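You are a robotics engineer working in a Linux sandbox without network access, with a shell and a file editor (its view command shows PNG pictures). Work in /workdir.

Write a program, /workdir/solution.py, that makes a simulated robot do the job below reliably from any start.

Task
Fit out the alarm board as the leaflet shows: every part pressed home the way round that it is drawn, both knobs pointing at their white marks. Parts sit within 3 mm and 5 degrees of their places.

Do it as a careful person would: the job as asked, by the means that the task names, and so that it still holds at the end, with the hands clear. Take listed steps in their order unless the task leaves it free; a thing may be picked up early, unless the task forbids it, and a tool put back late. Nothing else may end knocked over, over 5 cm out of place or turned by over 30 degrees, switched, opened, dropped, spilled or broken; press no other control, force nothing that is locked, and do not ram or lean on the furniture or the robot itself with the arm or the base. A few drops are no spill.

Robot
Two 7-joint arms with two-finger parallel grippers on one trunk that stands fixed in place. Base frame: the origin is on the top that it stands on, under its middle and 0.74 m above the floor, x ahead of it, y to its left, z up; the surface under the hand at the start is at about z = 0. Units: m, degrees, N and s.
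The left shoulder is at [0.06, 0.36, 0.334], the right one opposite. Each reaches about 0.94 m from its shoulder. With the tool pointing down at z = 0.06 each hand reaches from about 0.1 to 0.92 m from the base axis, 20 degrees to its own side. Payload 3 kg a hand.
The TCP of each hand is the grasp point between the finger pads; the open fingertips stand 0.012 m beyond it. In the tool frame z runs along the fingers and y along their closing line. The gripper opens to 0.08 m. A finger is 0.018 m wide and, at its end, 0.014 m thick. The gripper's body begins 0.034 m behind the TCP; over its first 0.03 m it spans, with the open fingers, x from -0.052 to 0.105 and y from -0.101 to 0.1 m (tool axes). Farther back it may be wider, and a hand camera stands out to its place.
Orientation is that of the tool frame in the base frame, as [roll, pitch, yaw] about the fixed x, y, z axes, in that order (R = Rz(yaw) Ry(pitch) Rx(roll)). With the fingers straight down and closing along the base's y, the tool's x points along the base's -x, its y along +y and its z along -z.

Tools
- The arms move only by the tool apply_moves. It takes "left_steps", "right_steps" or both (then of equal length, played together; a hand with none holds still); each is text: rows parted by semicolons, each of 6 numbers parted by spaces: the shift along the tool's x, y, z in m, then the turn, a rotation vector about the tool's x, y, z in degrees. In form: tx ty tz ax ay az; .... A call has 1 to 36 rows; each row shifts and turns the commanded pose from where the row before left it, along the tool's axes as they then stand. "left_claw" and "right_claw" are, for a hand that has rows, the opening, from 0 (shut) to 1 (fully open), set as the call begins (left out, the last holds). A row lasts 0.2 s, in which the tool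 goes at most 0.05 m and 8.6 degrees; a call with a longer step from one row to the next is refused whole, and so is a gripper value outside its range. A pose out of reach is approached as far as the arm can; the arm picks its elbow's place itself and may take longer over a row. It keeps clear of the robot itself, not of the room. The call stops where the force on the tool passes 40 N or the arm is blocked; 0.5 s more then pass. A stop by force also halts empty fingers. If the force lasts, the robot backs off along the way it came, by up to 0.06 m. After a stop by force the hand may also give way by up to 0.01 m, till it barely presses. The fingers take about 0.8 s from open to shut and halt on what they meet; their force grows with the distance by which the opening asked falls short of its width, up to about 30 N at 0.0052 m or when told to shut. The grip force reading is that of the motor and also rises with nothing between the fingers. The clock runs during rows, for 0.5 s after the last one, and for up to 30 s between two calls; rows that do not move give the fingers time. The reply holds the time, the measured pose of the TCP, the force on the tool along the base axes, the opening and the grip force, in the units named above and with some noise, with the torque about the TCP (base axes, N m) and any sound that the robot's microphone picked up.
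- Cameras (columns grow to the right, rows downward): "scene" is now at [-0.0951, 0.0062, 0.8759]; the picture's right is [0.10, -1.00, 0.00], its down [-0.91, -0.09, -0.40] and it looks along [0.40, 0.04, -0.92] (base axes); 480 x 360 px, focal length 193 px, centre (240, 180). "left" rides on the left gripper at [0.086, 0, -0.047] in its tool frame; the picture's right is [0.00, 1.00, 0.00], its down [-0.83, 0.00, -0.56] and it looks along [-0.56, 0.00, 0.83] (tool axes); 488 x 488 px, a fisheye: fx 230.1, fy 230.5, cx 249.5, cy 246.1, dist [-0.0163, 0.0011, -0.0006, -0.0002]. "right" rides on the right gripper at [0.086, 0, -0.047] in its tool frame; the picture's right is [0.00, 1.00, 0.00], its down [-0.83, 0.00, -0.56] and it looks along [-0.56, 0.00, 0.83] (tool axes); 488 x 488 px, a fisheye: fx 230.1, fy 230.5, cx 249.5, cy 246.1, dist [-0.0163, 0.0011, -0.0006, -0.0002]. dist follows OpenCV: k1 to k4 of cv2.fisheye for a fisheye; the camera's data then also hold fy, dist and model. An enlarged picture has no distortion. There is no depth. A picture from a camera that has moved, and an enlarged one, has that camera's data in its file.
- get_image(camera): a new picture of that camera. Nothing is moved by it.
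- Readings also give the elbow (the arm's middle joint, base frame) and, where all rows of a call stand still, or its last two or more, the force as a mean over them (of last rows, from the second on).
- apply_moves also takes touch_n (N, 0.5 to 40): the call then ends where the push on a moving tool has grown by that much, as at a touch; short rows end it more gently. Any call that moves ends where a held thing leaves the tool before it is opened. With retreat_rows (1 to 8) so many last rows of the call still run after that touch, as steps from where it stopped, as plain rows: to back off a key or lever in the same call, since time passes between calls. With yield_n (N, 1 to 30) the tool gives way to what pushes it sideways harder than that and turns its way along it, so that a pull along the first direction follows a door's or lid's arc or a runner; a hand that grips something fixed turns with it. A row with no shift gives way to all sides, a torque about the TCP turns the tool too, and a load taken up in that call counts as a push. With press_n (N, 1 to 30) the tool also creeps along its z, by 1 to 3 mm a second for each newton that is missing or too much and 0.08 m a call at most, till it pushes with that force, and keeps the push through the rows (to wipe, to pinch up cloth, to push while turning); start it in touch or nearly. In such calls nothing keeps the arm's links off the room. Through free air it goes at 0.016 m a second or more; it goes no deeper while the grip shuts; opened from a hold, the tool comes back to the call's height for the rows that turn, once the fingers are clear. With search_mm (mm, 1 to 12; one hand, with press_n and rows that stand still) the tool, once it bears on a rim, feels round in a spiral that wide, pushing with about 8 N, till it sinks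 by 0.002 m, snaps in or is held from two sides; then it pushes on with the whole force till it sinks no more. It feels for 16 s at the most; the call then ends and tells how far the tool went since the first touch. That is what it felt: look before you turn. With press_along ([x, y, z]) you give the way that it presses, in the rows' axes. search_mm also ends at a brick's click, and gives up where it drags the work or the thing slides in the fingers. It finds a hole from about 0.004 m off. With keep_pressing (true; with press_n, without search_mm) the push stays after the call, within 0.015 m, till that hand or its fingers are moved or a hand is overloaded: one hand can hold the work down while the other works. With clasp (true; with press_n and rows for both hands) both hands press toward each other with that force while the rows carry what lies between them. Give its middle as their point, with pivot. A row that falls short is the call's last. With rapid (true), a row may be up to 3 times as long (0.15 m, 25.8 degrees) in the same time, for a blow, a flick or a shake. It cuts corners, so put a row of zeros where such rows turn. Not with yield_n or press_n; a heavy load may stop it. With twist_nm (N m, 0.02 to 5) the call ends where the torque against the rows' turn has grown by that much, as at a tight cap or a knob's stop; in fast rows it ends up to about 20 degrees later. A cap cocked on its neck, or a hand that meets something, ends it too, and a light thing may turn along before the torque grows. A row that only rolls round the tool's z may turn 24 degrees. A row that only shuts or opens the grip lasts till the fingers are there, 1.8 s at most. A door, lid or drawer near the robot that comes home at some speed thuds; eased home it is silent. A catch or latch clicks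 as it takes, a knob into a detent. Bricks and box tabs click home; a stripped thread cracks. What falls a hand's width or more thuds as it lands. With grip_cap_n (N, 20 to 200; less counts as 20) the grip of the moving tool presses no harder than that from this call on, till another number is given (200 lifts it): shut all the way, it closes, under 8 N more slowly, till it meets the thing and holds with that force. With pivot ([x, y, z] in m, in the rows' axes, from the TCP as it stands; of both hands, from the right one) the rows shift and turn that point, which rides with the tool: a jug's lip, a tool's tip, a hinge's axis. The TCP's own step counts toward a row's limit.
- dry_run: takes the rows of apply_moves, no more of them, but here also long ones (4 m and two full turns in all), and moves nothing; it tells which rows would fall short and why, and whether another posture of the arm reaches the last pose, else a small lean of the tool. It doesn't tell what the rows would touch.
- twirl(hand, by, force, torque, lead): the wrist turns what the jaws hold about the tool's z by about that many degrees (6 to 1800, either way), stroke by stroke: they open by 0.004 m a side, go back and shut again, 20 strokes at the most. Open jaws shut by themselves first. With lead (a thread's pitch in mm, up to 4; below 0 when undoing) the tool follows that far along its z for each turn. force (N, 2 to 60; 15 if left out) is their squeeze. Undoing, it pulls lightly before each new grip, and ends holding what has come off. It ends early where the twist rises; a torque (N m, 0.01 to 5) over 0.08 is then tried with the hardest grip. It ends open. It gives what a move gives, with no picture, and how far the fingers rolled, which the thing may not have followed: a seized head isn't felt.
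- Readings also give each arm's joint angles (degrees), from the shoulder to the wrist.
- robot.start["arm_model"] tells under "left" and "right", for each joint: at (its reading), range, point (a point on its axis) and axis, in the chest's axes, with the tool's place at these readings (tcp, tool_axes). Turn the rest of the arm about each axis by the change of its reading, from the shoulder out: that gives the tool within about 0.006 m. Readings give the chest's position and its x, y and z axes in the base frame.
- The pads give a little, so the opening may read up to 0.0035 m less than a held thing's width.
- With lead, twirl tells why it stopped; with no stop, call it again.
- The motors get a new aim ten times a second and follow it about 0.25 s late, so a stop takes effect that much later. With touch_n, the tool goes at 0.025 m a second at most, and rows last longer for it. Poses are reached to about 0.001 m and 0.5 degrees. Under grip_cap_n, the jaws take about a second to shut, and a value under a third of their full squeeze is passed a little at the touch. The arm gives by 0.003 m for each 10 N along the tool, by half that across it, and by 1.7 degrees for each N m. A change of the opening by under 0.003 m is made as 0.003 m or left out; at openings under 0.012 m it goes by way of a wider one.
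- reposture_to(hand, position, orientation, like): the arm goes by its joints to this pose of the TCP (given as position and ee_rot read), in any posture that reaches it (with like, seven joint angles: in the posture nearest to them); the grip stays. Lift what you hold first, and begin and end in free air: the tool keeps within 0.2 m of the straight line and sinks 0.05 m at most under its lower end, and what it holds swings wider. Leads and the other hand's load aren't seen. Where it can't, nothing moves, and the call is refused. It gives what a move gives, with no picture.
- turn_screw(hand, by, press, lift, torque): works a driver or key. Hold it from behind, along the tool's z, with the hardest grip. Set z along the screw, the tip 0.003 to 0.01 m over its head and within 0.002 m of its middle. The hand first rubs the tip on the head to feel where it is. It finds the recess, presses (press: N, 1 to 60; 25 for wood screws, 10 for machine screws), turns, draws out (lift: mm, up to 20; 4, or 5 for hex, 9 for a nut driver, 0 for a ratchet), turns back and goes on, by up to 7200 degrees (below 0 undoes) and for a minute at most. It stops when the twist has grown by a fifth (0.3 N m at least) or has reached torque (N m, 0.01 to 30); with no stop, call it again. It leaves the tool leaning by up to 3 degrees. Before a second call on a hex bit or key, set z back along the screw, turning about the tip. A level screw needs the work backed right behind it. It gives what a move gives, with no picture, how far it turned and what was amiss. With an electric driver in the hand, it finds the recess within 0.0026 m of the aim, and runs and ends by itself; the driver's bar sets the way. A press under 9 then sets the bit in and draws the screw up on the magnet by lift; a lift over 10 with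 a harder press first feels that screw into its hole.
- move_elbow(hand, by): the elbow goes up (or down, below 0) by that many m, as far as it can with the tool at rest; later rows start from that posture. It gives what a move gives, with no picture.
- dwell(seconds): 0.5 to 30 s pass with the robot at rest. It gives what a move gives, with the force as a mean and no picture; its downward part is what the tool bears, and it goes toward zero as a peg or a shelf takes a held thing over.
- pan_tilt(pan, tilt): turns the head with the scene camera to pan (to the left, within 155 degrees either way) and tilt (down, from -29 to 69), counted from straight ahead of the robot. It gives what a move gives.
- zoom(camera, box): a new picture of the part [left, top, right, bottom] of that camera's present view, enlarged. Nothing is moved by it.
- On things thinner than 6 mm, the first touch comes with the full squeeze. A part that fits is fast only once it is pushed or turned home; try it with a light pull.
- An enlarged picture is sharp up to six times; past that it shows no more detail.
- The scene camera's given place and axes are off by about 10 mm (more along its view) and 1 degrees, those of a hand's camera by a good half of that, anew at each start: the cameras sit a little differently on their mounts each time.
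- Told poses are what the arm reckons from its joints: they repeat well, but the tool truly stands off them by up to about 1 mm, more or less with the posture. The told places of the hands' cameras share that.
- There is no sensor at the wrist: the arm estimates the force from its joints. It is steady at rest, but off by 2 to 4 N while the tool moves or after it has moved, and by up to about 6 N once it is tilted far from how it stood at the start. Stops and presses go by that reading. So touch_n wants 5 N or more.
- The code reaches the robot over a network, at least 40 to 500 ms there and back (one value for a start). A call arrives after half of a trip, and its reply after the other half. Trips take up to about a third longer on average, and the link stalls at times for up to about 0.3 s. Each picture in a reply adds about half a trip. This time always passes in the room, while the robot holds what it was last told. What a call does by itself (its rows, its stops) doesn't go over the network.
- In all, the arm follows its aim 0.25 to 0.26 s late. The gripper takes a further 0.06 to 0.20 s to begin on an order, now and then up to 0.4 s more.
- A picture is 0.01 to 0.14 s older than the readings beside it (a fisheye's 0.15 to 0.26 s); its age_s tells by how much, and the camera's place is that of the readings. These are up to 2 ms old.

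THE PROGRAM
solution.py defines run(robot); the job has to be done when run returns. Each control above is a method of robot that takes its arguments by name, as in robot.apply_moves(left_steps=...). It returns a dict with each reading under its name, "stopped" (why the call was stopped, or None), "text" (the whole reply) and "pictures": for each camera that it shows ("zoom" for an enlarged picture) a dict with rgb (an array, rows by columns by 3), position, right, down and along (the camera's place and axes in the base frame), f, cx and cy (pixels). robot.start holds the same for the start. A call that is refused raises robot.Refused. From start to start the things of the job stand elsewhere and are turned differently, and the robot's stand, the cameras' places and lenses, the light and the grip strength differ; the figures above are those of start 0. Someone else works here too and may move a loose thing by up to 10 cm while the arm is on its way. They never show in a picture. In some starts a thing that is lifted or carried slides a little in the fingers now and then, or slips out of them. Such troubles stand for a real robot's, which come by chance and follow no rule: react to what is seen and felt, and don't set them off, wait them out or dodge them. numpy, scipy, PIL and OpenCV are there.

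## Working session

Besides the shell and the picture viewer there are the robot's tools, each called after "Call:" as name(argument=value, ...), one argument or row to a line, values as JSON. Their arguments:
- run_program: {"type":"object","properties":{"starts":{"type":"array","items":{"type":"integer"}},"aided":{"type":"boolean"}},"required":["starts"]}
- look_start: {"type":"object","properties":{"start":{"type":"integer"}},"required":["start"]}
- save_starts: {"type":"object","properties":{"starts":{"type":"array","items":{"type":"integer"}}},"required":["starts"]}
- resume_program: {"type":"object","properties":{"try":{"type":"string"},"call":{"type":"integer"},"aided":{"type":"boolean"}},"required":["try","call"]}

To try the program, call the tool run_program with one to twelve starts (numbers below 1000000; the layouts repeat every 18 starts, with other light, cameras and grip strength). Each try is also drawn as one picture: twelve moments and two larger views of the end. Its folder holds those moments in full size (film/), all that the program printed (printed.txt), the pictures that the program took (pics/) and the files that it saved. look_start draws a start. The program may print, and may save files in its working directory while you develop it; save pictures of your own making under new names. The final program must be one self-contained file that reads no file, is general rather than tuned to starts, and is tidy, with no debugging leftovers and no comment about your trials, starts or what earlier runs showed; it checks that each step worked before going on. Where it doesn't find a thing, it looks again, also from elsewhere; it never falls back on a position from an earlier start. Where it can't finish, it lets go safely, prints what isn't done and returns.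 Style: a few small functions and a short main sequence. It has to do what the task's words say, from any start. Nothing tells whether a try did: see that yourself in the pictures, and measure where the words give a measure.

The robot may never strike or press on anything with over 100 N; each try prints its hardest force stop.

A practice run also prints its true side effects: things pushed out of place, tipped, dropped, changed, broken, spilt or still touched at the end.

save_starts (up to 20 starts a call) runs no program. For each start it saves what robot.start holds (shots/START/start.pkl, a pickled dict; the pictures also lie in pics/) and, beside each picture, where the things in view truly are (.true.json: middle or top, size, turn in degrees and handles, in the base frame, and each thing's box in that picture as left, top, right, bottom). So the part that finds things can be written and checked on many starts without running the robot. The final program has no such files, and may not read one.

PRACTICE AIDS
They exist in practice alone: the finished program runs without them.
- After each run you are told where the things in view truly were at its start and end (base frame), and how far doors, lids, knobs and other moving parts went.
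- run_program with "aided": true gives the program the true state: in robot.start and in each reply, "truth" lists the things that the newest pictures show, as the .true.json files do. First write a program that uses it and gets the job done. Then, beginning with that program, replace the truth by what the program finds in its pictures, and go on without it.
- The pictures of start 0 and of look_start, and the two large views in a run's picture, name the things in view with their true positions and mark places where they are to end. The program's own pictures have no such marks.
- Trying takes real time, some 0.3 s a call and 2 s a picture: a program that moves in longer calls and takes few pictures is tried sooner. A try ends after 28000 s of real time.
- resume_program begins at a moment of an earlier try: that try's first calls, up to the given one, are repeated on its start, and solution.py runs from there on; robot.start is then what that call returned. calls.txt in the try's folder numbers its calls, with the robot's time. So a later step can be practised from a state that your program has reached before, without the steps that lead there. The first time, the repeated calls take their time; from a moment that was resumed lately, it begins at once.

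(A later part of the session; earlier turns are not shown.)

```bash
cd /workdir && cat src/fit.py src/search.py src/kinem.py tools.py specs.py
```

```text
from shape import *
# ---------------------------------------------------------------- fitting shapes to pictures

def cast(things, rays):
    """Depth and colour along rays from a camera, for (shape, pose in the camera) pairs."""
    hits = [shape.cast(inverse(T)[:3, 3], rays @ T[:3, :3]) for shape, T in things]
    depth, colour = np.array([hit[0] for hit in hits]), np.array([hit[1] for hit in hits])
    first = depth.argmin(0), np.arange(len(rays))
    return depth[first], colour[first]


def outline(shape, T, view, others):
    """The points of a shape that show as borders between colours, with normals and the colours on each side."""
    points = apply(T, shape.edges[:, 0])
    normals = shape.edges[:, 2:] @ T[:3, :3].T
    facing = (np.einsum("nkj,nj->nk", normals, points) < 0).sum(1)
    sharp = (normals[:, 0] * normals[:, 1]).sum(1) < 0.8
    keep = np.flatnonzero(((facing == 1) | ((facing == 2) & sharp)) & view.shows(view.project(points), 6))
    pixels = view.project(points[keep])
    along = view.project(points[keep] + shape.edges[keep, 1] @ T[:3, :3].T) - pixels
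    across = unit(along)[:, ::-1] * [1, -1]
    things = [(shape, T)] + others
    depth, colour = cast(things, view.rays(np.r_[pixels - 1.5 * across, pixels + 1.5 * across, pixels]))
    colour = colour.reshape(3, -1)[:2].T
    seen = (depth.reshape(3, -1)[2] > points[keep, 2] - 0.25 * MM) & (colour[:, 0] != colour[:, 1])
    weight = np.minimum(np.linalg.norm(along, axis=1) / 5, 1)
    return keep[seen], pixels[seen], across[seen], colour[seen], weight[seen]


def find_edges(view, pixels, across, colours, reach):
    """Along each normal, the offsets of the likeliest edges in the picture and how good they are."""
    steps = np.arange(-reach - 3, reach + 4)
    spots = pixels[:, None] + steps[None, :, None] * across[:, None]
    profile = sum(view.sample(spots + k * across[:, None, ::-1] * [1, -1], view.image) for k in (-2, 0, 2)) / 3
    slope = np.linalg.norm(profile[:, 4:-2] - profile[:, 2:-4], axis=2)
    contrast = np.linalg.norm(profile[:, 5:-1] - profile[:, 1:-5], axis=2) / (profile[:, 3:-3].max(2) + 25)
    quality = contrast ** 2 / (contrast ** 2 + 0.2 ** 2)
    for side, beside in zip(colours.T[..., None], (spots[:, :-6], spots[:, 6:])):
        quality *= np.where(side < 0, 1, 0.1 + 0.9 * view.resembles(beside, side))
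    before, here, after = slope[:, :-2], slope[:, 1:-1], slope[:, 2:]
    quality = quality[:, 1:-1] * ((here > before) & (here >= after))
    offset = steps[4:-4] + 0.5 * (after - before) / np.maximum(2 * here - before - after, 1e-6)
    best = np.argsort(-quality, axis=1)[:, :4]
    return np.take_along_axis(offset, best, 1).clip(-reach, reach), np.take_along_axis(quality, best, 1)


def fit(scene, views, spread, blurs=(10, 4, 1.5, 1.0), start=None):
    """Finds the numbers x for which the shapes of scene(x, view) lie on the edges in the pictures.

    scene gives two lists of (shape, pose in the camera): those to fit and those that may hide them.
    spread is how far each number is expected to be from 0. Returns x and the share of outline found.
    """
    spread = np.asarray(spread, float)
    x = np.zeros(len(spread)) if start is None else np.array(start, float)
    for blur in blurs:
        tracks = []
        for view in views:
            fitted, hiding = scene(x, view)
            for k, (shape, T) in enumerate(fitted):
                index, pixels, across, colours, weight = outline(shape, T, view, fitted[:k] + fitted[k + 1:] + hiding)
                if len(index):
                    found = find_edges(view, pixels, across, colours, int(2.5 * blur) + 3)
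                    tracks.append((view, k, shape.edges[index, 0], pixels, across, weight, *found))
        if not tracks:
            return x, 0.0
        weight, offsets, quality = (np.concatenate([track[k] for track in tracks]) for k in (5, 6, 7))

        def moved(x):
            fitted = {view: scene(x, view)[0] for view in views}
            return np.concatenate([((view.project(apply(fitted[view][k][1], points)) - pixels) * across).sum(1)
                                   for view, k, points, pixels, across, *_ in tracks])

        base, first = moved(x), x.copy()
        slopes = np.array([(moved(x + step) - base) / 1e-5 for step in 1e-5 * np.eye(len(x))]).T
        for width in np.geomspace(blur, max(0.5 * blur, 0.9), 8):
            miss = offsets - (base + slopes @ (x - first))[:, None]
            match = quality * np.exp(-0.5 * (miss / width) ** 2)
            share = match / (match.sum(1, keepdims=True) + 0.08) * weight[:, None] / (3 * width) ** 2
            stiffness = (slopes.T * share.sum(1)) @ slopes + np.diag(spread ** -2)
            x = x + np.linalg.solve(stiffness, slopes.T @ (share * miss).sum(1) - x / spread ** 2)
    near = (quality * np.exp(-0.5 * (miss / 1.5) ** 2)).max(1)
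    return x, float(np.average(near / (near + 0.1), weights=weight) * 1.1)
from shape import *
# ---------------------------------------------------------------- searching pictures for shapes

def match(shape, poses, views, sparse=1):
    """How well the colours in the pictures agree with the shape at each pose, from 0 to 1."""
    total, shown = np.zeros(len(poses)), np.zeros(len(poses))
    for view in views:
        T = (inverse(view.pose) @ poses).astype(np.float32)
        middles = T[:, :3, :3] @ shape.centre + T[:, :3, 3]
        inside = np.flatnonzero(view.shows(view.project(middles)))
        toward = np.rint(-3 * np.einsum("nij,ni->nj", T[inside, :3, :3], unit(middles[inside]))).astype(int)
        _, first, group = np.unique(toward @ [100, 10, 1], return_index=True, return_inverse=True)
        for k, direction in enumerate(toward[first]):
            points, colours, weights = (row[::sparse] for row in shape.pattern(tuple(direction)))
            rows = inside[group == k]
            pixels = view.project(points @ T[rows, :3, :3].transpose(0, 2, 1) + T[rows, None, :3, 3])
            visible = view.shows(pixels)
            total[rows] += (view.resembles(pixels, colours) * visible) @ weights * sparse
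            shown[rows] += visible.mean(1)
    return total / np.maximum(shown, 0.9)


def jitter(shape, pose, steps):
    """The pose shifted and turned about the shape's middle by each row of steps, in the base's axes."""
    poses = np.tile(np.eye(4), (len(steps), 1, 1))
    poses[:, :3, :3] = Rotation.from_rotvec(steps[:, 3:]).as_matrix() @ pose[:3, :3]
    poses[:, :3, 3] = apply(pose, shape.centre) + steps[:, :3] - poses[:, :3, :3] @ shape.centre
    return poses


def polish(shape, pose, views, spread, prior=0.01):
    """The pose nearby at which the colours agree best, and its score."""
    random, spread = np.random.default_rng(0), np.array(spread, float)
    mean, width = np.zeros(6), spread
    for _ in range(6):
        steps = mean + width * random.normal(size=(120, 6))
        scores = match(shape, jitter(shape, pose, steps), views) - prior * ((steps / (spread + 1e-9)) ** 2).sum(1)
        best = steps[np.argsort(-scores)[:12]]
        mean, width = best.mean(0), 0.7 * best.std(0) + 0.25 * width
    pose = jitter(shape, pose, mean[None])
    return pose[0], match(shape, pose, views)[0]


def likely_spots(shape, spots, views, most):
    """Those spots at which the colours of the shape stand out most from their surroundings."""
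    _, colours, weights = shape.pattern((0, 0, 3))
    mix = np.bincount(colours, np.abs(weights), len(COLOURS)) * (np.array(COLOURS) != "pale")
    response = np.zeros(len(spots))
    for view in views:
        share = np.tensordot(mix, view.maps, 1).astype(np.float32)
        near, far = (cv2.blur(share, (int(k * shape.radius * view.scale),) * 2) for k in (1.1, 3))
        pixels = view.pixels(spots + 0.01 * UP)
        inside = view.shows(pixels)
        column, row = pixels[inside].astype(int).T
        response[inside] = np.maximum(response[inside], (near - far)[row, column])
    best = np.argsort(-response)[:most]
    return spots[best[response[best] > 0.2 * response.max(initial=0.01)]]


def search(shape, views, spots, ups, most=500, keep=4):
    """The best (score, pose) pairs for a shape that rests over one of the spots with one of the given sides up."""
    spots = likely_spots(shape, spots, views, most)
    yaws = [turn("z", yaw) for yaw in np.linspace(0, 360, 36 if shape.radius > 0.03 else 18, endpoint=False)]
    turns = []
    for up, yaw in itertools.product(ups, yaws):
        T = yaw @ upended(up)
        turns.append(shift(*-apply(T, shape.centre)[:2], -apply(T, shape.corners)[:, 2].min()) @ T)
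    poses = np.tile(turns, (len(spots), 1, 1))
    poses[:, :3, 3] += np.repeat(spots, len(turns), 0)
    scores, found = match(shape, poses, views, sparse=3), []
    middles = poses[:, :3, :3] @ shape.centre + poses[:, :3, 3]
    while len(found) < keep and scores.max(initial=0) > 0.1:
        best = scores.argmax()
        found.append(polish(shape, poses[best], views, [2 * MM, 2 * MM, 1.5 * MM, 0.12, 0.12, 0.2])[::-1])
        near = np.linalg.norm(middles - middles[best], axis=1) < shape.radius
        alike = (poses[:, :3, :3] * poses[best, :3, :3]).sum((1, 2)) > 2.2
        scores = np.where(near & alike, 0, scores - 0.03 * near)
    return sorted(found, key=lambda pair: -pair[0])


def upended(up):
    """The turn that brings a side of a thing to the top."""
    axis = np.cross(up, UP)
    return twist(np.r_[0, 0, 0, np.arccos(np.clip(up[2], -1, 1)) * (unit(axis) if axis.any() else np.eye(3)[0])])
from geo import *
# ---------------------------------------------------------------- arm kinematics

class Kinematics:
    """Forward and inverse kinematics of one arm, for many postures at once."""

    def __init__(self, start, side):
        model, chest = start["arm_model"][side], np.array(start["chest position"])
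        self.rest, self.limits = np.radians(model["at"]), np.radians(model["range"]).T
        self.points, self.axes = np.array(model["point"]) + chest, unit(np.array(model["axis"]))
        self.tool = frame(np.array(model["tool_axes"]).T, model["tcp"] + chest)
        self.shoulder = self.points[0]

    def forward(self, q):
        """Tool poses, and the points and axes of the joints, for rows of joint angles."""
        T, points, axes = np.tile(np.eye(4), (len(q), 1, 1)), [], []
        for point, axis, change in zip(self.points, self.axes, (q - self.rest).T):
            points.append(T[:, :3, :3] @ point + T[:, :3, 3])
            axes.append(T[:, :3, :3] @ axis)
            step = np.tile(np.eye(4), (len(q), 1, 1))
            step[:, :3, :3] = Rotation.from_rotvec(change[:, None] * axis).as_matrix()
            step[:, :3, 3] = point - step[:, :3, :3] @ point
            T = T @ step
        return T @ self.tool, np.stack(points, 1), np.stack(axes, 1)

    def strain(self, q):
        """How awkward postures are (near a joint limit, or with the elbow swung out), and the slope of that."""
        low, high = (np.maximum(0, 1 - gap / np.radians([20, 20, 20, 12, 20, 20, 25]))
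                     for gap in (q - self.limits[0], self.limits[1] - q))
        swing = np.array([0, 0, 0.25, 0, 0.03, 0, 0])
        return (low ** 2 + high ** 2 + swing * q ** 2).sum(1), 5 * (high - low) + 2 * swing * q

    def descend(self, poses, q):
        """From the postures q to the least awkward ones nearby that reach the poses, with their strain."""
        for relax in np.r_[np.full(35, 0.15), np.zeros(6)]:
            T, points, axes = self.forward(q)
            miss = np.c_[poses[:, :3, 3] - T[:, :3, 3],
                         0.3 * Rotation.from_matrix(poses[:, :3, :3] @ T[:, :3, :3].transpose(0, 2, 1)).as_rotvec()]
            Jt = np.concatenate([np.cross(axes, T[:, None, :3, 3] - points), 0.3 * axes], 2)
            J = Jt.transpose(0, 2, 1)
            free = -relax * self.strain(q)[1][..., None]
            step = (free + Jt @ np.linalg.solve(J @ Jt + 1e-4 * np.eye(6), miss[..., None] - J @ free))[..., 0]
            q = q + step * np.minimum(1, 0.4 / np.abs(step).max(1, keepdims=True).clip(1e-9))
        inside = ((q > self.limits[0] + 0.05) & (q < self.limits[1] - 0.05)).all(1)
        return q, np.where(inside & (np.linalg.norm(miss, axis=1) < 0.5 * MM), self.strain(q)[0], np.inf)

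    def solve(self, *stages):
        """For each chain of poses (stages[0][i], stages[1][i], ...): the best posture to begin in, and its strain."""
        first = np.array(stages[0])
        bearing = np.arctan2(*(first[:, :3, 3] - self.shoulder)[:, 1::-1].T) * self.axes[0, 2]
        seeds = np.radians([[0, 15, 0, 140, wrist, 15, 0] for wrist in (0, 70, -70, 130, -130)])
        q = np.repeat(seeds[None], len(first), 0)
        q[..., 0] = bearing[:, None]
        q, poses = q.reshape(-1, 7), np.repeat(first, len(seeds), 0)
        T, _, axes = self.forward(q)
        roll = np.arctan2((np.cross(T[:, :3, 1], poses[:, :3, 1]) * axes[:, 6]).sum(1), (T[:, :3, 1] * poses[:, :3, 1]).sum(1))
        middle = self.limits[:, 6].mean()
        q[:, 6] = (roll - middle + np.pi) % (2 * np.pi) + middle - np.pi
        begin, strain = self.descend(poses, q)
        q = begin
        for stage in stages[1:]:
            q, later = self.descend(np.repeat(np.array(stage), len(seeds), 0), q)
            strain = np.maximum(strain, later)
        best = strain.reshape(len(first), -1).argmin(1) + len(seeds) * np.arange(len(first))
        return begin[best], strain[best]
import sys,os; os.environ['OMP_NUM_THREADS']='1'; os.environ['OPENBLAS_NUM_THREADS']='1'; sys.path.insert(0,'src')
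import pickle,glob,json,time
from view import *
from fit import *
from search import *
from mont import mont
np.set_printoptions(precision=2,suppress=True,linewidth=200)
PAL=np.array([(0,0,0),(200,200,200),(0,0,255),(0,60,170),(0,140,255),(0,230,255),(90,230,170),(90,255,90),(0,110,0),(255,140,40)],np.float32)
def load(run,name='log.pkl'):
    return pickle.load(open(glob.glob(f'runs/{run}*/{name}')[0],'rb'))
def ray0(p):
    h,w=p['rgb'].shape[:2]; return np.array(p['along'])+np.array(p['right'])*(w/2-p['cx'])/p['f']+np.array(p['down'])*(h/2-p['cy'])/p['f']
def dist0(p): return min(1.2,(p['position'][2]-0.012)/max(0.2,-ray0(p)[2]))
def aim(p): return p['position']+ray0(p)*dist0(p)
def mk(p,dist=None,at=None):
    if dist is None:
        dist=np.linalg.norm(np.subtract(at,p['position'])) if at is not None else dist0(p)
    v=View(p,dist,frame(p['tool'][1],p['tool'][0]) if 'tool' in p else np.eye(4),p.get('width')); v.p=p; v.cam=p.get('cam'); return v
def table_colour(views,B):
    a=np.arange(200)*2*np.pi/200; c=np.c_[np.cos(a),np.sin(a)]; c/=np.abs(c).max(1,keepdims=True)
    P=apply(B,np.c_[c*[0.125,0.095],0*a]); out=[]
    for v in views:
        u=v.pixels(P); out.append(v.sample(u[None],v.raw)[0][v.shows(u)])
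    out=np.concatenate(out); return np.median(out/out.mean(1,keepdims=True),0)
def classes(v):
    m=v.maps**2; return (np.einsum('khw,kc->hwc',m,PAL)/(m.sum(0)[...,None]+1e-3)+(1e-3/(m.sum(0)[...,None]+1e-3))*np.array([255,0,255])).astype(np.uint8)
def tpose(t): return shift(*t['centre'][:2],t['foot_top_z'][0])@turn('z',t['yaw'])
def overlay(view,fitted,hiding=[],scale=1,rot=2):
    im=cv2.resize(np.ascontiguousarray(view.p['rgb'][...,::-1]),None,fx=scale,fy=scale,interpolation=cv2.INTER_CUBIC)
    im=(255*(im/255.)**0.7).astype(np.uint8)
    for k,(sh,T) in enumerate(fitted):
        _,px,*_=outline(sh,T,view,fitted[:k]+fitted[k+1:]+hiding)
        for u in px: cv2.circle(im,tuple((((u+0.5)*scale-0.5)*16).round().astype(int)),14,(255,0,255),-1,cv2.LINE_AA,4)
    return np.ascontiguousarray(np.rot90(im,rot))
def dimfit(spec,dims,free,views,place,spread,blurs=(10,6,4,2,1.5,1,1),step=0.8*MM,dimsd=1.0,hide=lambda v,x:[],x0=None):
    """joint fit of pose numbers and model dimensions; place(x,view)->T"""
    dims=dict(dims); spread=np.r_[spread,[dimsd]*len(free)]; n=len(spread)-len(free); x=np.zeros(n) if x0 is None else x0.copy()
    for blur in blurs:
        solids=spec(dims); sh=Shape(solids,step)
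        dV=[np.concatenate([s[1] for s in spec({**dims,k:dims[k]+1e-3})])-sh.corners for k in free]
        E=sh.edges
        starts=np.cumsum([0]+[len(s[1]) for s in solids]); cnt=[len(Shape([s_],step).edges) for s_ in solids]
        IA=[];IB=[];TT=[]; o=0
        for si,m in enumerate(cnt):
            P=solids[si][1]; e=E[o:o+m]; o+=m
            d=unit(e[:,1]); rel=P[None]-e[:,None,0]; t=(rel*d[:,None]).sum(2); off=np.linalg.norm(rel-t[...,None]*d[:,None],axis=2)
            a=np.where((off<1e-8)&(t<0),t,-9).argmax(1); b=np.where((off<1e-8)&(t>0),t,9).argmin(1)
            ta=t[np.arange(m),a]; tb=t[np.arange(m),b]
            IA+=list(a+starts[si]); IB+=list(b+starts[si]); TT+=list(-ta/(tb-ta))
        IA,IB,TT=map(np.array,(IA,IB,TT))
        dE=[(d[IA]*(1-TT[:,None])+d[IB]*TT[:,None])/1e-3 for d in dV]
        Js=[];O=[];Q=[];W=[]
        for v in views:
            T=place(x,v); idx,px,ac,col,w=outline(sh,T,v,hide(v,x))
            if not len(idx): continue
            o,q=find_edges(v,px,ac,col,int(2.5*blur)+3); P=E[idx,0]
            J=[((v.project(apply(place(x+s_,v),P))-px)*ac).sum(1)/1e-6 for s_ in 1e-6*np.eye(n)]
            J+=[((v.project(apply(T,P+d[idx]*1e-3))-px)*ac).sum(1)/1e-3 for d in dE]
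            Js.append(np.array(J).T);O.append(o);Q.append(q);W.append(w)
        J,O,Q,W=map(np.concatenate,(Js,O,Q,W)); y0=np.r_[x,np.zeros(len(free))]; y=y0.copy()
        for width in np.geomspace(blur,max(0.5*blur,0.9),10):
            miss=O-(J@(y-y0))[:,None]; m=Q*np.exp(-0.5*(miss/width)**2)
            s_=m/(m.sum(1,keepdims=True)+0.08)*W[:,None]/(3*width)**2
            H=(J.T*s_.sum(1))@J+np.diag(spread**-2.); y=y+np.linalg.solve(H,J.T@(s_*miss).sum(1)-y/spread**2)
        x=y[:n]
        for k,d in zip(free,y[n:]): dims[k]+=d
    sd=np.sqrt(np.diag(np.linalg.inv(H)))
    near=(Q*np.exp(-0.5*(miss/1.5)**2)).max(1)
    print('found %.2f'%np.average(near/(near+0.1)*1.1,weights=W),'rms %.2f'%np.sqrt((s_*miss**2).sum()/s_.sum()),' '.join(f'{k}={dims[k]:.2f}'+(f'({s:.2f})' if s>0.15 else '') for k,s in zip(free,sd[n:])))
    return x,dims,Shape(spec(dims),step)
from tools import *
def plug(l,w): return ('black',np.r_[box('black',l-1.6,w-1.6,0,0)[1],box('black',l,w,0.8,7)[1]])
def plate(c,l,w,lo,hi,r=0.8): return (c,np.r_[box(c,l-2*r,w,lo,hi)[1],box(c,l,w-2*r,lo,hi)[1]])
S={}
S['memory']=(dict(L=37,W=13,H=12,dx=-13.5,dr=2.5,pw=14,p0=6.,p1=9.,pl=34.5),lambda d:[plug(33,11),box('black',d['L'],d['W'],7,d['H'],0,0,0.3),lathe('pale',[(d['dr'],d['H']),(d['dr'],d['H']+0.05)],d['dx'],0,12)])
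S['controller']=(dict(L=44,W=18.5,z1=8.6,hl=38,hw=2.5,hx=2,hy=8,H=17,ux=-18,ul=9,uw=8,uh=13,cs=9.8,cz=9.6,cx=0,qx=10.5,ql=3.5,qw=6,qz=10.5),lambda d:[plug(38,13),plate('blue',d['L'],d['W'],7,d['z1']),*[box('black',d['hl'],d['hw'],d['z1'],d['H'],d['hx'],g*d['hy']) for g in(-1,1)],
   box('pale',d['ul'],d['uw'],d['z1'],d['uh'],d['ux'],0,0.5),lathe('black',[(d['cs']/2,d['z1']),(d['cs']/2,d['cz'])],d['cx'],0,4),box('pale',d['ql'],d['qw'],d['z1'],d['qz'],d['qx'],0,0.3)])
S['display']=(dict(L=80,W=36,z1=8.6,bl=71,bw=25,H=17,sl=64,sw=15.5,wx=-19,wl=39,wy=15.5,ww=2.5,wz=11),lambda d:[plug(44,14),plate('board',d['L'],d['W'],7,d['z1']),box('black',d['bl'],d['bw'],d['z1'],d['H'],0,0,0.3),box('lime',d['sl'],d['sw'],d['H'],d['H']+0.1),box('pale',d['wl'],d['ww'],d['z1'],d['wz'],d['wx'],d['wy'])])
S['relay']=(dict(L=22,W=17,H=24,z0=7),lambda d:[plug(16,11),box('blue',d['L'],d['W'],d['z0'],d['H'],0,0,0.4)])
S['siren']=(dict(R=11.5,H=23,ch=1,z0=7),lambda d:[plug(12,12),lathe('black',[(d['R'],d['z0']),(d['R'],d['H']-d['ch']),(d['R']-d['ch'],d['H'])])])
S['motion']=(dict(L=33,W=25,z1=8.6,bx=-4,bl=23.5,z2=12.5,R=11,H=28,zc=17,tx=12,ty=5,tl=6,tz=13.6),lambda d:[plug(20,9),plate('board',d['L'],d['W'],7,d['z1']),box('pale',d['bl'],d['bl'],d['z1'],d['z2'],d['bx'],0,0.3),
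   lathe('pale',[(d['R'],d['z2'])]+[(d['R']*np.cos(a),d['zc']+(d['H']-d['zc'])*np.sin(a)) for a in np.radians([0,22,45,68,89])],d['bx'],0,20),*[box('orange',d['tl'],d['tl'],d['z1'],d['tz'],d['tx'],g*d['ty'],0.3) for g in(-1,1)]])
S['smoke']=(dict(L=33,W=22,z1=8.6,cx=-5.5,R=10.3,z2=13,R2=10,z3=17,R3=7.8,H=24,tx=11.5,ty=3.5,tl=7,tz=13.6),lambda d:[plug(24,12),plate('blue',d['L'],d['W'],7,d['z1']),lathe('rust',[(d['R'],d['z1']),(d['R'],d['z2'])],d['cx']),
   lathe('pale',[(d['R2'],d['z2']),(d['R2'],d['z3']),(d['R3'],d['H'])],d['cx']),box('blue',d['tl'],d['tl'],d['z1'],d['tz'],d['tx'],d['ty'],0.3)])
S['terminal']=(dict(L=16,W=22,H=24,z0=7,hy=7,hw=4.4,h0=10.5,h1=15.5,sr=2.3,sy=7),lambda d:[plug(9,16),box('green',d['L'],d['W'],d['z0'],d['H'],0,0,0.5),*[box('black',0.1,d['hw'],d['h0'],d['h1'],d['L']/2,g*d['hy']) for g in(-1,0,1)],*[lathe('pale',[(d['sr'],d['H']),(d['sr'],d['H']+0.1)],0,g*d['sy'],10) for g in(-1,0,1)]])
S['knob']=(dict(R=10,H=16,R1=9.2,z1=14.5,R0=10,pw=2,p0=0.3,p1=9.2,s0=2,s1=14),lambda d:[lathe('black',[(d['R0'],0),(d['R'],d['z1']),(d['R1'],d['H'])]),box('pale',d['pw'],d['p1']-d['p0'],d['H'],d['H']+0.1,0,(d['p0']+d['p1'])/2),box('pale',d['pw'],0.4,d['s0'],d['s1'],0,10)])
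S['key']=(dict(L=16,H=12,z1=10.5,T=14,L0=16),lambda d:[('red',np.r_[box('red',d['L0'],d['L0'],0,0)[1][::2],box('red',d['L'],d['L'],d['z1'],d['z1'])[1][::2],box('red',d['T'],d['T'],d['H'],d['H'])[1][::2]])])
cal,tc,B0=pickle.load(open('tmp/cal0.pkl','rb'))
def mk0(p,**k):
    v=mk(p,**k).balance(tc[p['cam']]); v.pose=v.tool@cal[v.cam]@inverse(v.tool)@v.told; return v
UPS=np.r_[np.eye(3)[::-1],-np.eye(3)]
```

```bash
cd /workdir && cat base.py exp2.py t2.py t5.py cat.py mont.py
```

```text
import numpy as np, pickle, cv2
from scipy.spatial.transform import Rotation as Rot
D=np.diag([-1.,1,-1])
def Rz(a): return Rot.from_euler('z',a,degrees=True).as_matrix()
def Ry(a): return Rot.from_euler('y',a,degrees=True).as_matrix()
def Rx(a): return Rot.from_euler('x',a,degrees=True).as_matrix()
CAMP=np.array([0.086,0,-0.047])
class Bot:
    def __init__(s,robot):
        s.robot=robot; s.r=robot.start; s.log=[]
        s.truth={}
        s.note(s.r)
    def note(s,r):
        for t in r.get('truth',[]) if isinstance(r.get('truth'),list) else r.get('truth',{}).get('things',[]):
            n=t['name']
            if n=='pointer knob' and n in s.truth and np.linalg.norm(np.subtract(s.truth[n]['centre'],t['centre']))>0.01: n+='2'
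            s.truth[n]=t
    def pose(s,h):
        return np.array(s.r[h+'_position']), Rot.from_euler('xyz', s.r[h+'_ee_rot'], degrees=True).as_matrix()
    def rows(s,p0,R0,p1,R1,ds=0.045,da=8.0):
        rv=Rot.from_matrix(R0.T@R1).as_rotvec()
        n=int(max(1,np.ceil(np.linalg.norm(p1-p0)/ds),np.ceil(np.degrees(np.linalg.norm(rv))/da)))
        out=[]
        for i in range(n):
            R=R0@Rot.from_rotvec(rv*i/n).as_matrix()
            out.append(list(R.T@(p1-p0)/n)+list(np.degrees(rv)/n))
        return out
    def send(s,h,rows,**k):
        k={(h+'_claw' if a=='claw' else a):b for a,b in k.items()}
        s.r=s.robot.apply_moves(**{h+'_steps':'; '.join(' '.join('%.6f'%v for v in r) for r in rows)},**k)
        return s.r
    def go(s,h,p,R,ds=0.045,da=8.0,still=2,**k):
        p0,R0=s.pose(h)
        r=s.send(h,s.rows(p0,R0,np.array(p,float),R,ds,da)+[[0]*6]*still,**k)
        if r['stopped']: print('STOP',r['stopped'])
        return r
    def pic(s,cam,box=None,tag=''):
        r=s.robot.zoom(camera=cam,box=[int(round(b)) for b in box]) if box is not None else s.robot.get_image(camera=cam)
        p=dict(r['pictures']['zoom' if box is not None else cam]); p['tag']=tag; p['cam']=cam; p['box']=box
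        if cam!='scene': p['tool']=s.pose(cam); p['width']=s.r[cam+'_gripper_width']
        s.note(r); p['truth']=dict(s.truth)
        s.log.append(p); return p
    def pix(s,h,X):
        p,R=s.pose(h); c=R.T@(np.array(X)-p)-CAMP
        v=np.array([c[1],-0.8276*c[0]-0.5613*c[2],-0.5613*c[0]+0.8276*c[2]])
        th=np.arctan2(np.hypot(v[0],v[1]),v[2])
        return np.array([249.5,246.1])+230*th*(1-0.0163*th*th)*v[:2]/max(1e-9,np.hypot(v[0],v[1]))
    def shot(s,h,X,half=42,tag=''):
        u=np.clip(s.pix(h,X),half,488-half); return s.pic(h,[u[0]-half,u[1]-half,u[0]+half,u[1]+half],tag)
    def up(s,h):
        e0=s.r[h+'_elbow']; t=s.r['clock']; s.r=s.robot.move_elbow(hand=h,by=0.2); print(h,'elbow',e0,s.r[h+'_elbow'],s.r[h+'_joint angles'],round(s.r['clock']-t,1))
    def save(s): pickle.dump(s.log,open('log.pkl','wb'))
DOWN=turn('y',180)
def run(robot):
    b=Bot(robot)
    try: main(b,robot)
    finally: b.save()
def main(b,robot):
    K={h:Kinematics(robot.start,h) for h in ('left','right')}
    def rp(h,T,*later):
        q,s=K[h].solve([T],*[[l] for l in later])
        if not np.isfinite(s[0]): print('no ik',h,T[:3,3]); return False
        b.r=robot.reposture_to(hand=h,position=T[:3,3].tolist(),orientation=Rotation.from_matrix(T[:3,:3]).as_euler('xyz',degrees=True).tolist(),like=np.degrees(q[0]).tolist())
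        return True
    def go(h,T,**k): return b.go(h,T[:3,3],T[:3,:3],**k)
    def rep(h,tag,T):
        r=b.r; p,R=b.pose(h); e=inverse(T)@frame(R,p)
        print(tag,'t',r['clock'],'d',(e[:3,3]*1e3).round(1),np.degrees(rotvec(e)).round(1),'F',r[h+'_contact_force'],'w',r[h+'_gripper_width'],r[h+'_grip_force'],'|',r['text'][:r['text'].find('clock')].strip(),'|',r['text'][r['text'].find('head pan'):].split('\n',1)[1:], [k for k in r if k not in robot.start])
    for h in K:
        p,R=b.pose(h); b.go(h,[p[0]-0.03,p[1],0.37],R)
    park={h:shift(0.42,0.42*s,0.33)@DOWN for h,s in (('left',1),('right',-1))}
    for h in K: rp(h,park[h])
    b.r=robot.pan_tilt(pan=0,tilt=62)
    b.pic('scene',[120,80,360,260],'scene')
    T=dict(b.truth); B=shift(0.2705,0.0225,0)@turn('z',15.6)
    for name,h,xy,tip,wid,offs in (('memory chip','left',(-12,-2),7.5,14,[(3,0),(0,3),(0,2),(0,1)]),('controller module','left',(-68,-2),7.5,19,[(0,2)]),('round siren','right',(74,-2),9,23,[]),('display module','left',(-52,44),5.5,36,[]),
         ('smoke sensor','right',(74,46),5.5,22,[]),('motion sensor','right',(24,46),5.5,25,[]),('pointer knob','left',(-78,-46),4,20,[(0,2)]),('red key top','right',(-6,-46),2,16,[(0,2)])):
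        if name not in T: name=[n for n in T if n.startswith(name[:5])][0]
        t=T[name]; print('=====',name,t['centre'],t['yaw'])
        P=shift(*t['centre'][:2],t['foot_top_z'][0])@turn('z',t['yaw'])
        zs=0.015+(0.0075 if 'knob' in name else 0.005 if 'key' in name else 0)
        S=B@shift(xy[0]*MM,xy[1]*MM,zs)
        Gs=[turn('z',a)@shift(0,0,(tip+12)*MM)@DOWN for a in ((0,180) if 'knob' not in name and 'key' not in name else (0,90,180,270))]
        c=np.maximum(K[h].solve([P@G for G in Gs])[1],K[h].solve([S@G for G in Gs])[1]); G=Gs[c.argmin()]; print(c)
        rp(h,shift(0,0,0.08)@P@G,P@G); go(h,shift(0,0,0.02)@P@G,claw=(wid+10)/80); go(h,P@G,touch_n=8); rep(h,'at',P@G)
        b.send(h,[[0]*6],claw=0); rep(h,'grip',P@G)
        go(h,shift(0,0,0.08)@P@G); rep(h,'lift',P@G)
        b.shot(h,b.pose(h)[0],65,'own '+name)
        rp(h,shift(0,0,0.07)@S@G,S@G)
        for o in offs+[(0,0)]:
            A=S@shift(o[0]*MM,o[1]*MM,0)@G
            go(h,shift(0,0,0.013)@A)
            if o==(0,0): b.shot(h,b.pose(h)[0],65,'hover '+name)
            go(h,shift(0,0,-0.003)@A,touch_n=6,ds=0.0015,still=0); rep(h,'touch %s'%(o,),S@G)
            if o!=(0,0): b.send(h,[[0,0,-0.012,0,0,0],[0]*6]); rep(h,'  up',S@G)
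        for n in (10,20,30):
            b.send(h,[[0]*6]*8,press_n=n); rep(h,'press %d'%n,S@G)
        b.shot(h,b.pose(h)[0],65,'pressed '+name)
        b.send(h,[[0]*6],claw=(wid+8)/80); rep(h,'open',S@G)
        go(h,shift(0,0,0.08)@S@G); b.shot(h,S[:3,3],65,'after '+name); print(b.truth[name])
        rp(h,park[h])
from tools import *
B0=shift(0.2705,0.0225,0)@turn('z',15.6)
V=[mk(p) for p in load('007') if p['tag'].startswith('board')]
tc={h:table_colour([v for v in V if v.cam==h and v.p['tag']=='board'],B0) for h in('left','right')}
for v in V: v.balance(tc[v.cam])
print(len(V),tc)
xb,_=pickle.load(open('tmp/ba.pkl','rb'))
d=dict(zp=14.5,PL=202.,PW=142.,zs=22.,wall=2.4,ch=1.0,kb=12.4,kz=19.5,ks=5.5,kt=25.,pb=12.,pz=22.,sr=3.,st=31.,y3=-46,pad=20.,k1=-6,k2=24,k3=54,p1=-78,p2=-40,mw=2.,ml=6.,my=-31.,dr=2.5,dx=-35.5)
socks=dict(dis=(-52,44,49,19),mot=(24,46,25,14),smo=(74,46,29,17),con=(-68,-2,43,18),mem=(-12,-2,38,16),rel=(33,-2,21,16.5),sir=(74,-2,17,17),ter=(86,-46,14,21))
for k,v in socks.items():
    for a,b in zip('xylw',v): d[k+a]=float(b)
def socket(l,w,x,y,lo,hi,t,c):
    sec=[(0,lo),(t,lo),(t,hi-c),(t-c,hi),(0,hi)]; cs=[(1,1),(-1,1),(-1,-1),(1,-1)]
    return [('black',np.array([[x+a*(l/2-i),y+b*(w/2-i),z] for a,b in (cs[k],cs[k-1]) for i,z in sec])*MM) for k in range(4)]
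def spec(d):
    zp=d['zp']; s=[box('board',d['PL'],d['PW'],zp-1.6,zp)]
    for k in socks:
        x,y,l,w=(d[k+a] for a in 'xylw'); s+=socket(l,w,x,y,zp,d['zs'],d['wall'],d['ch'])
    for k,c in (('k1','red'),('k2','yellow'),('k3','green')):
        s+=[box(c,d['pad'],d['pad'],zp,zp+0.1,d[k],d['y3']),box('black',d['kb'],d['kb'],zp,d['kz'],d[k],d['y3'],0.3),box('pale',d['ks'],d['ks'],d['kz'],d['kt'],d[k],d['y3'],0.2)]
    for k in ('p1','p2'): s+=[box('pale',d['pb'],d['pb'],zp,d['pz'],d[k],d['y3'],0.3),lathe('pale',[(d['sr'],d['pz']),(d['sr'],d['st'])],d[k],d['y3'],12),box('pale',d['mw'],d['ml'],zp,zp+0.1,d[k],d['my'])]
    s+=[lathe('pale',[(d['dr'],zp),(d['dr'],zp+0.1)],d['dx'],-2,12)]
    return s
def place(x,v):
    c=x[6:12] if v.cam=='left' else x[12:18]
    c0=xb[:6] if v.cam=='left' else xb[6:12]
    M=np.diag([1+x[18+(v.cam!='left')]]*2+[1,1])
    i=V.index(v)
    return M@inverse(twist(np.r_[x[20+3*G[i]:23+3*G[i]],0,0,0])@v.told@twist(c0+c))@B0@twist(x[:6])
G=np.cumsum([v.p['tag']=='board' for v in V])-1
sp=np.r_[[3e-3,3e-3,1e-5,2e-3,2e-3,2e-2],[5e-3]*3,[1e-2]*3,[5e-3]*3,[1e-2]*3,[float(sys.argv[1])]*2,[3e-4]*(3*(G.max()+1))]
x,d,sh=dimfit(spec,d,['zp'],V,place,sp,blurs=(8,5,3),step=2*MM)
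free=[k for k in d if k not in('PL','PW')]
x,d,sh=dimfit(spec,d,free,V,place,sp,blurs=(4,3,2,1.5,1,1),step=1.5*MM,x0=x)
print(x[:6]*1e3,(x[6:12]+xb[:6])*1e3,(x[12:18]+xb[6:12])*1e3,x[18:20]*100,x[20:].reshape(-1,3)*1e3)
cal={}
for h,c in (('left',x[6:12]+xb[:6]),('right',x[12:18]+xb[6:12])):
    v=[v for v in V if v.cam==h][0]; cal[h]=inverse(v.tool)@v.told@twist(c)@inverse(v.told)@v.tool
pickle.dump((cal,tc,B0@twist(x[:6])),open('tmp/cal0.pkl','wb'))
cv2.imwrite("tmp/a.png",overlay(V[17],[(sh,place(x,V[17]))],scale=3))
from specs import *
L=load('004')
cl=[];out={};ims=[]
for i,n in enumerate(['memory','controller','display','relay','knob','siren','motion','smoke','terminal','key']):
    V=[mk0(p) for p in L[10+4*i:14+4*i]]
    c=aim(V[0].p); cl+=[np.rot90(classes(v),2) for v in V]
    spots=np.array([[c[0]+a,c[1]+b,0.004] for a in np.arange(-.02,.02,.004) for b in np.arange(-.02,.02,.004)])
    d,spec=S[n]; sh=Shape(spec(d)); t=time.time()
    F=search(sh,V[1:3],spots,UPS); T=F[0][1]
    print(n,round(time.time()-t,1),np.array([f[0] for f in F]),apply(T,sh.centre)*1e3,Rotation.from_matrix(T[:3,:3]).as_euler('xyz',degrees=True))
    G=range(4)
    def place(x,v): k=6+3*V.index(v); return inverse(shift(*x[k:k+3])@v.pose)@T@twist(x[:6])
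    sp=np.r_[[3e-3]*3,[0.1]*3,[2e-4]*12]
    x,_,_=dimfit(spec,d,[],V,place,sp,blurs=(10,6,4))
    x,d,sh=dimfit(spec,d,[k for k in d if k not in ('pw','p0','p1','pl') or n=='knob'],V,place,sp,x0=x,blurs=(6,4,3,2,1.5,1,1))
    T2=T@twist(x[:6]); print('   ',T2[:3,3]*1e3,Rotation.from_matrix(T2[:3,:3]).as_euler('xyz',degrees=True))
    out[n]=(T2,d); ims.append(overlay(V[2],[(sh,place(x,V[2]))]))
pickle.dump(out,open('tmp/parts004.pkl','wb'))
cv2.imwrite('tmp/a.png',mont(ims,4,1))
cv2.imwrite('tmp/b.png',mont(cl,8,0.4))
import sys,re
out=[]
for f in sys.argv[1:]:
    s=open(f).read()
    s=re.sub(r'^from (geo|shape|fit|kinem|models|view|search|world|arm|job|look|plan) import \*\n','',s,flags=re.M)
    out.append(s.strip('\n')+'\n')
open('solution.py','w').write('\n\n'.join(out))
import sys, cv2, numpy as np
def mont(ims, cols, scale=1.0, labels=None):
    ims=[cv2.resize(i,None,fx=scale,fy=scale,interpolation=cv2.INTER_CUBIC if scale>1 else cv2.INTER_AREA) if scale!=1 else i for i in ims]
    h=max(i.shape[0] for i in ims); w=max(i.shape[1] for i in ims)
    rows=(len(ims)+cols-1)//cols
    out=np.zeros((rows*h,cols*w,3),np.uint8)
    for k,i in enumerate(ims):
        if i.ndim==2: i=np.dstack([i]*3)
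        out[k//cols*h:k//cols*h+i.shape[0],k%cols*w:k%cols*w+i.shape[1]]=i
        if labels: cv2.putText(out,str(labels[k]),(k%cols*w+3,k//cols*h+13),0,0.45,(0,255,255),1)
    return out
if __name__=='__main__':
    out,cols,scale,rot=sys.argv[1],int(sys.argv[2]),float(sys.argv[3]),int(sys.argv[4])
    ims=[np.ascontiguousarray(np.rot90(cv2.imread(f),rot)) for f in sys.argv[5:]]
    cv2.imwrite(out,mont(ims,cols,scale,[f.split('/')[-1] for f in sys.argv[5:]]))
```

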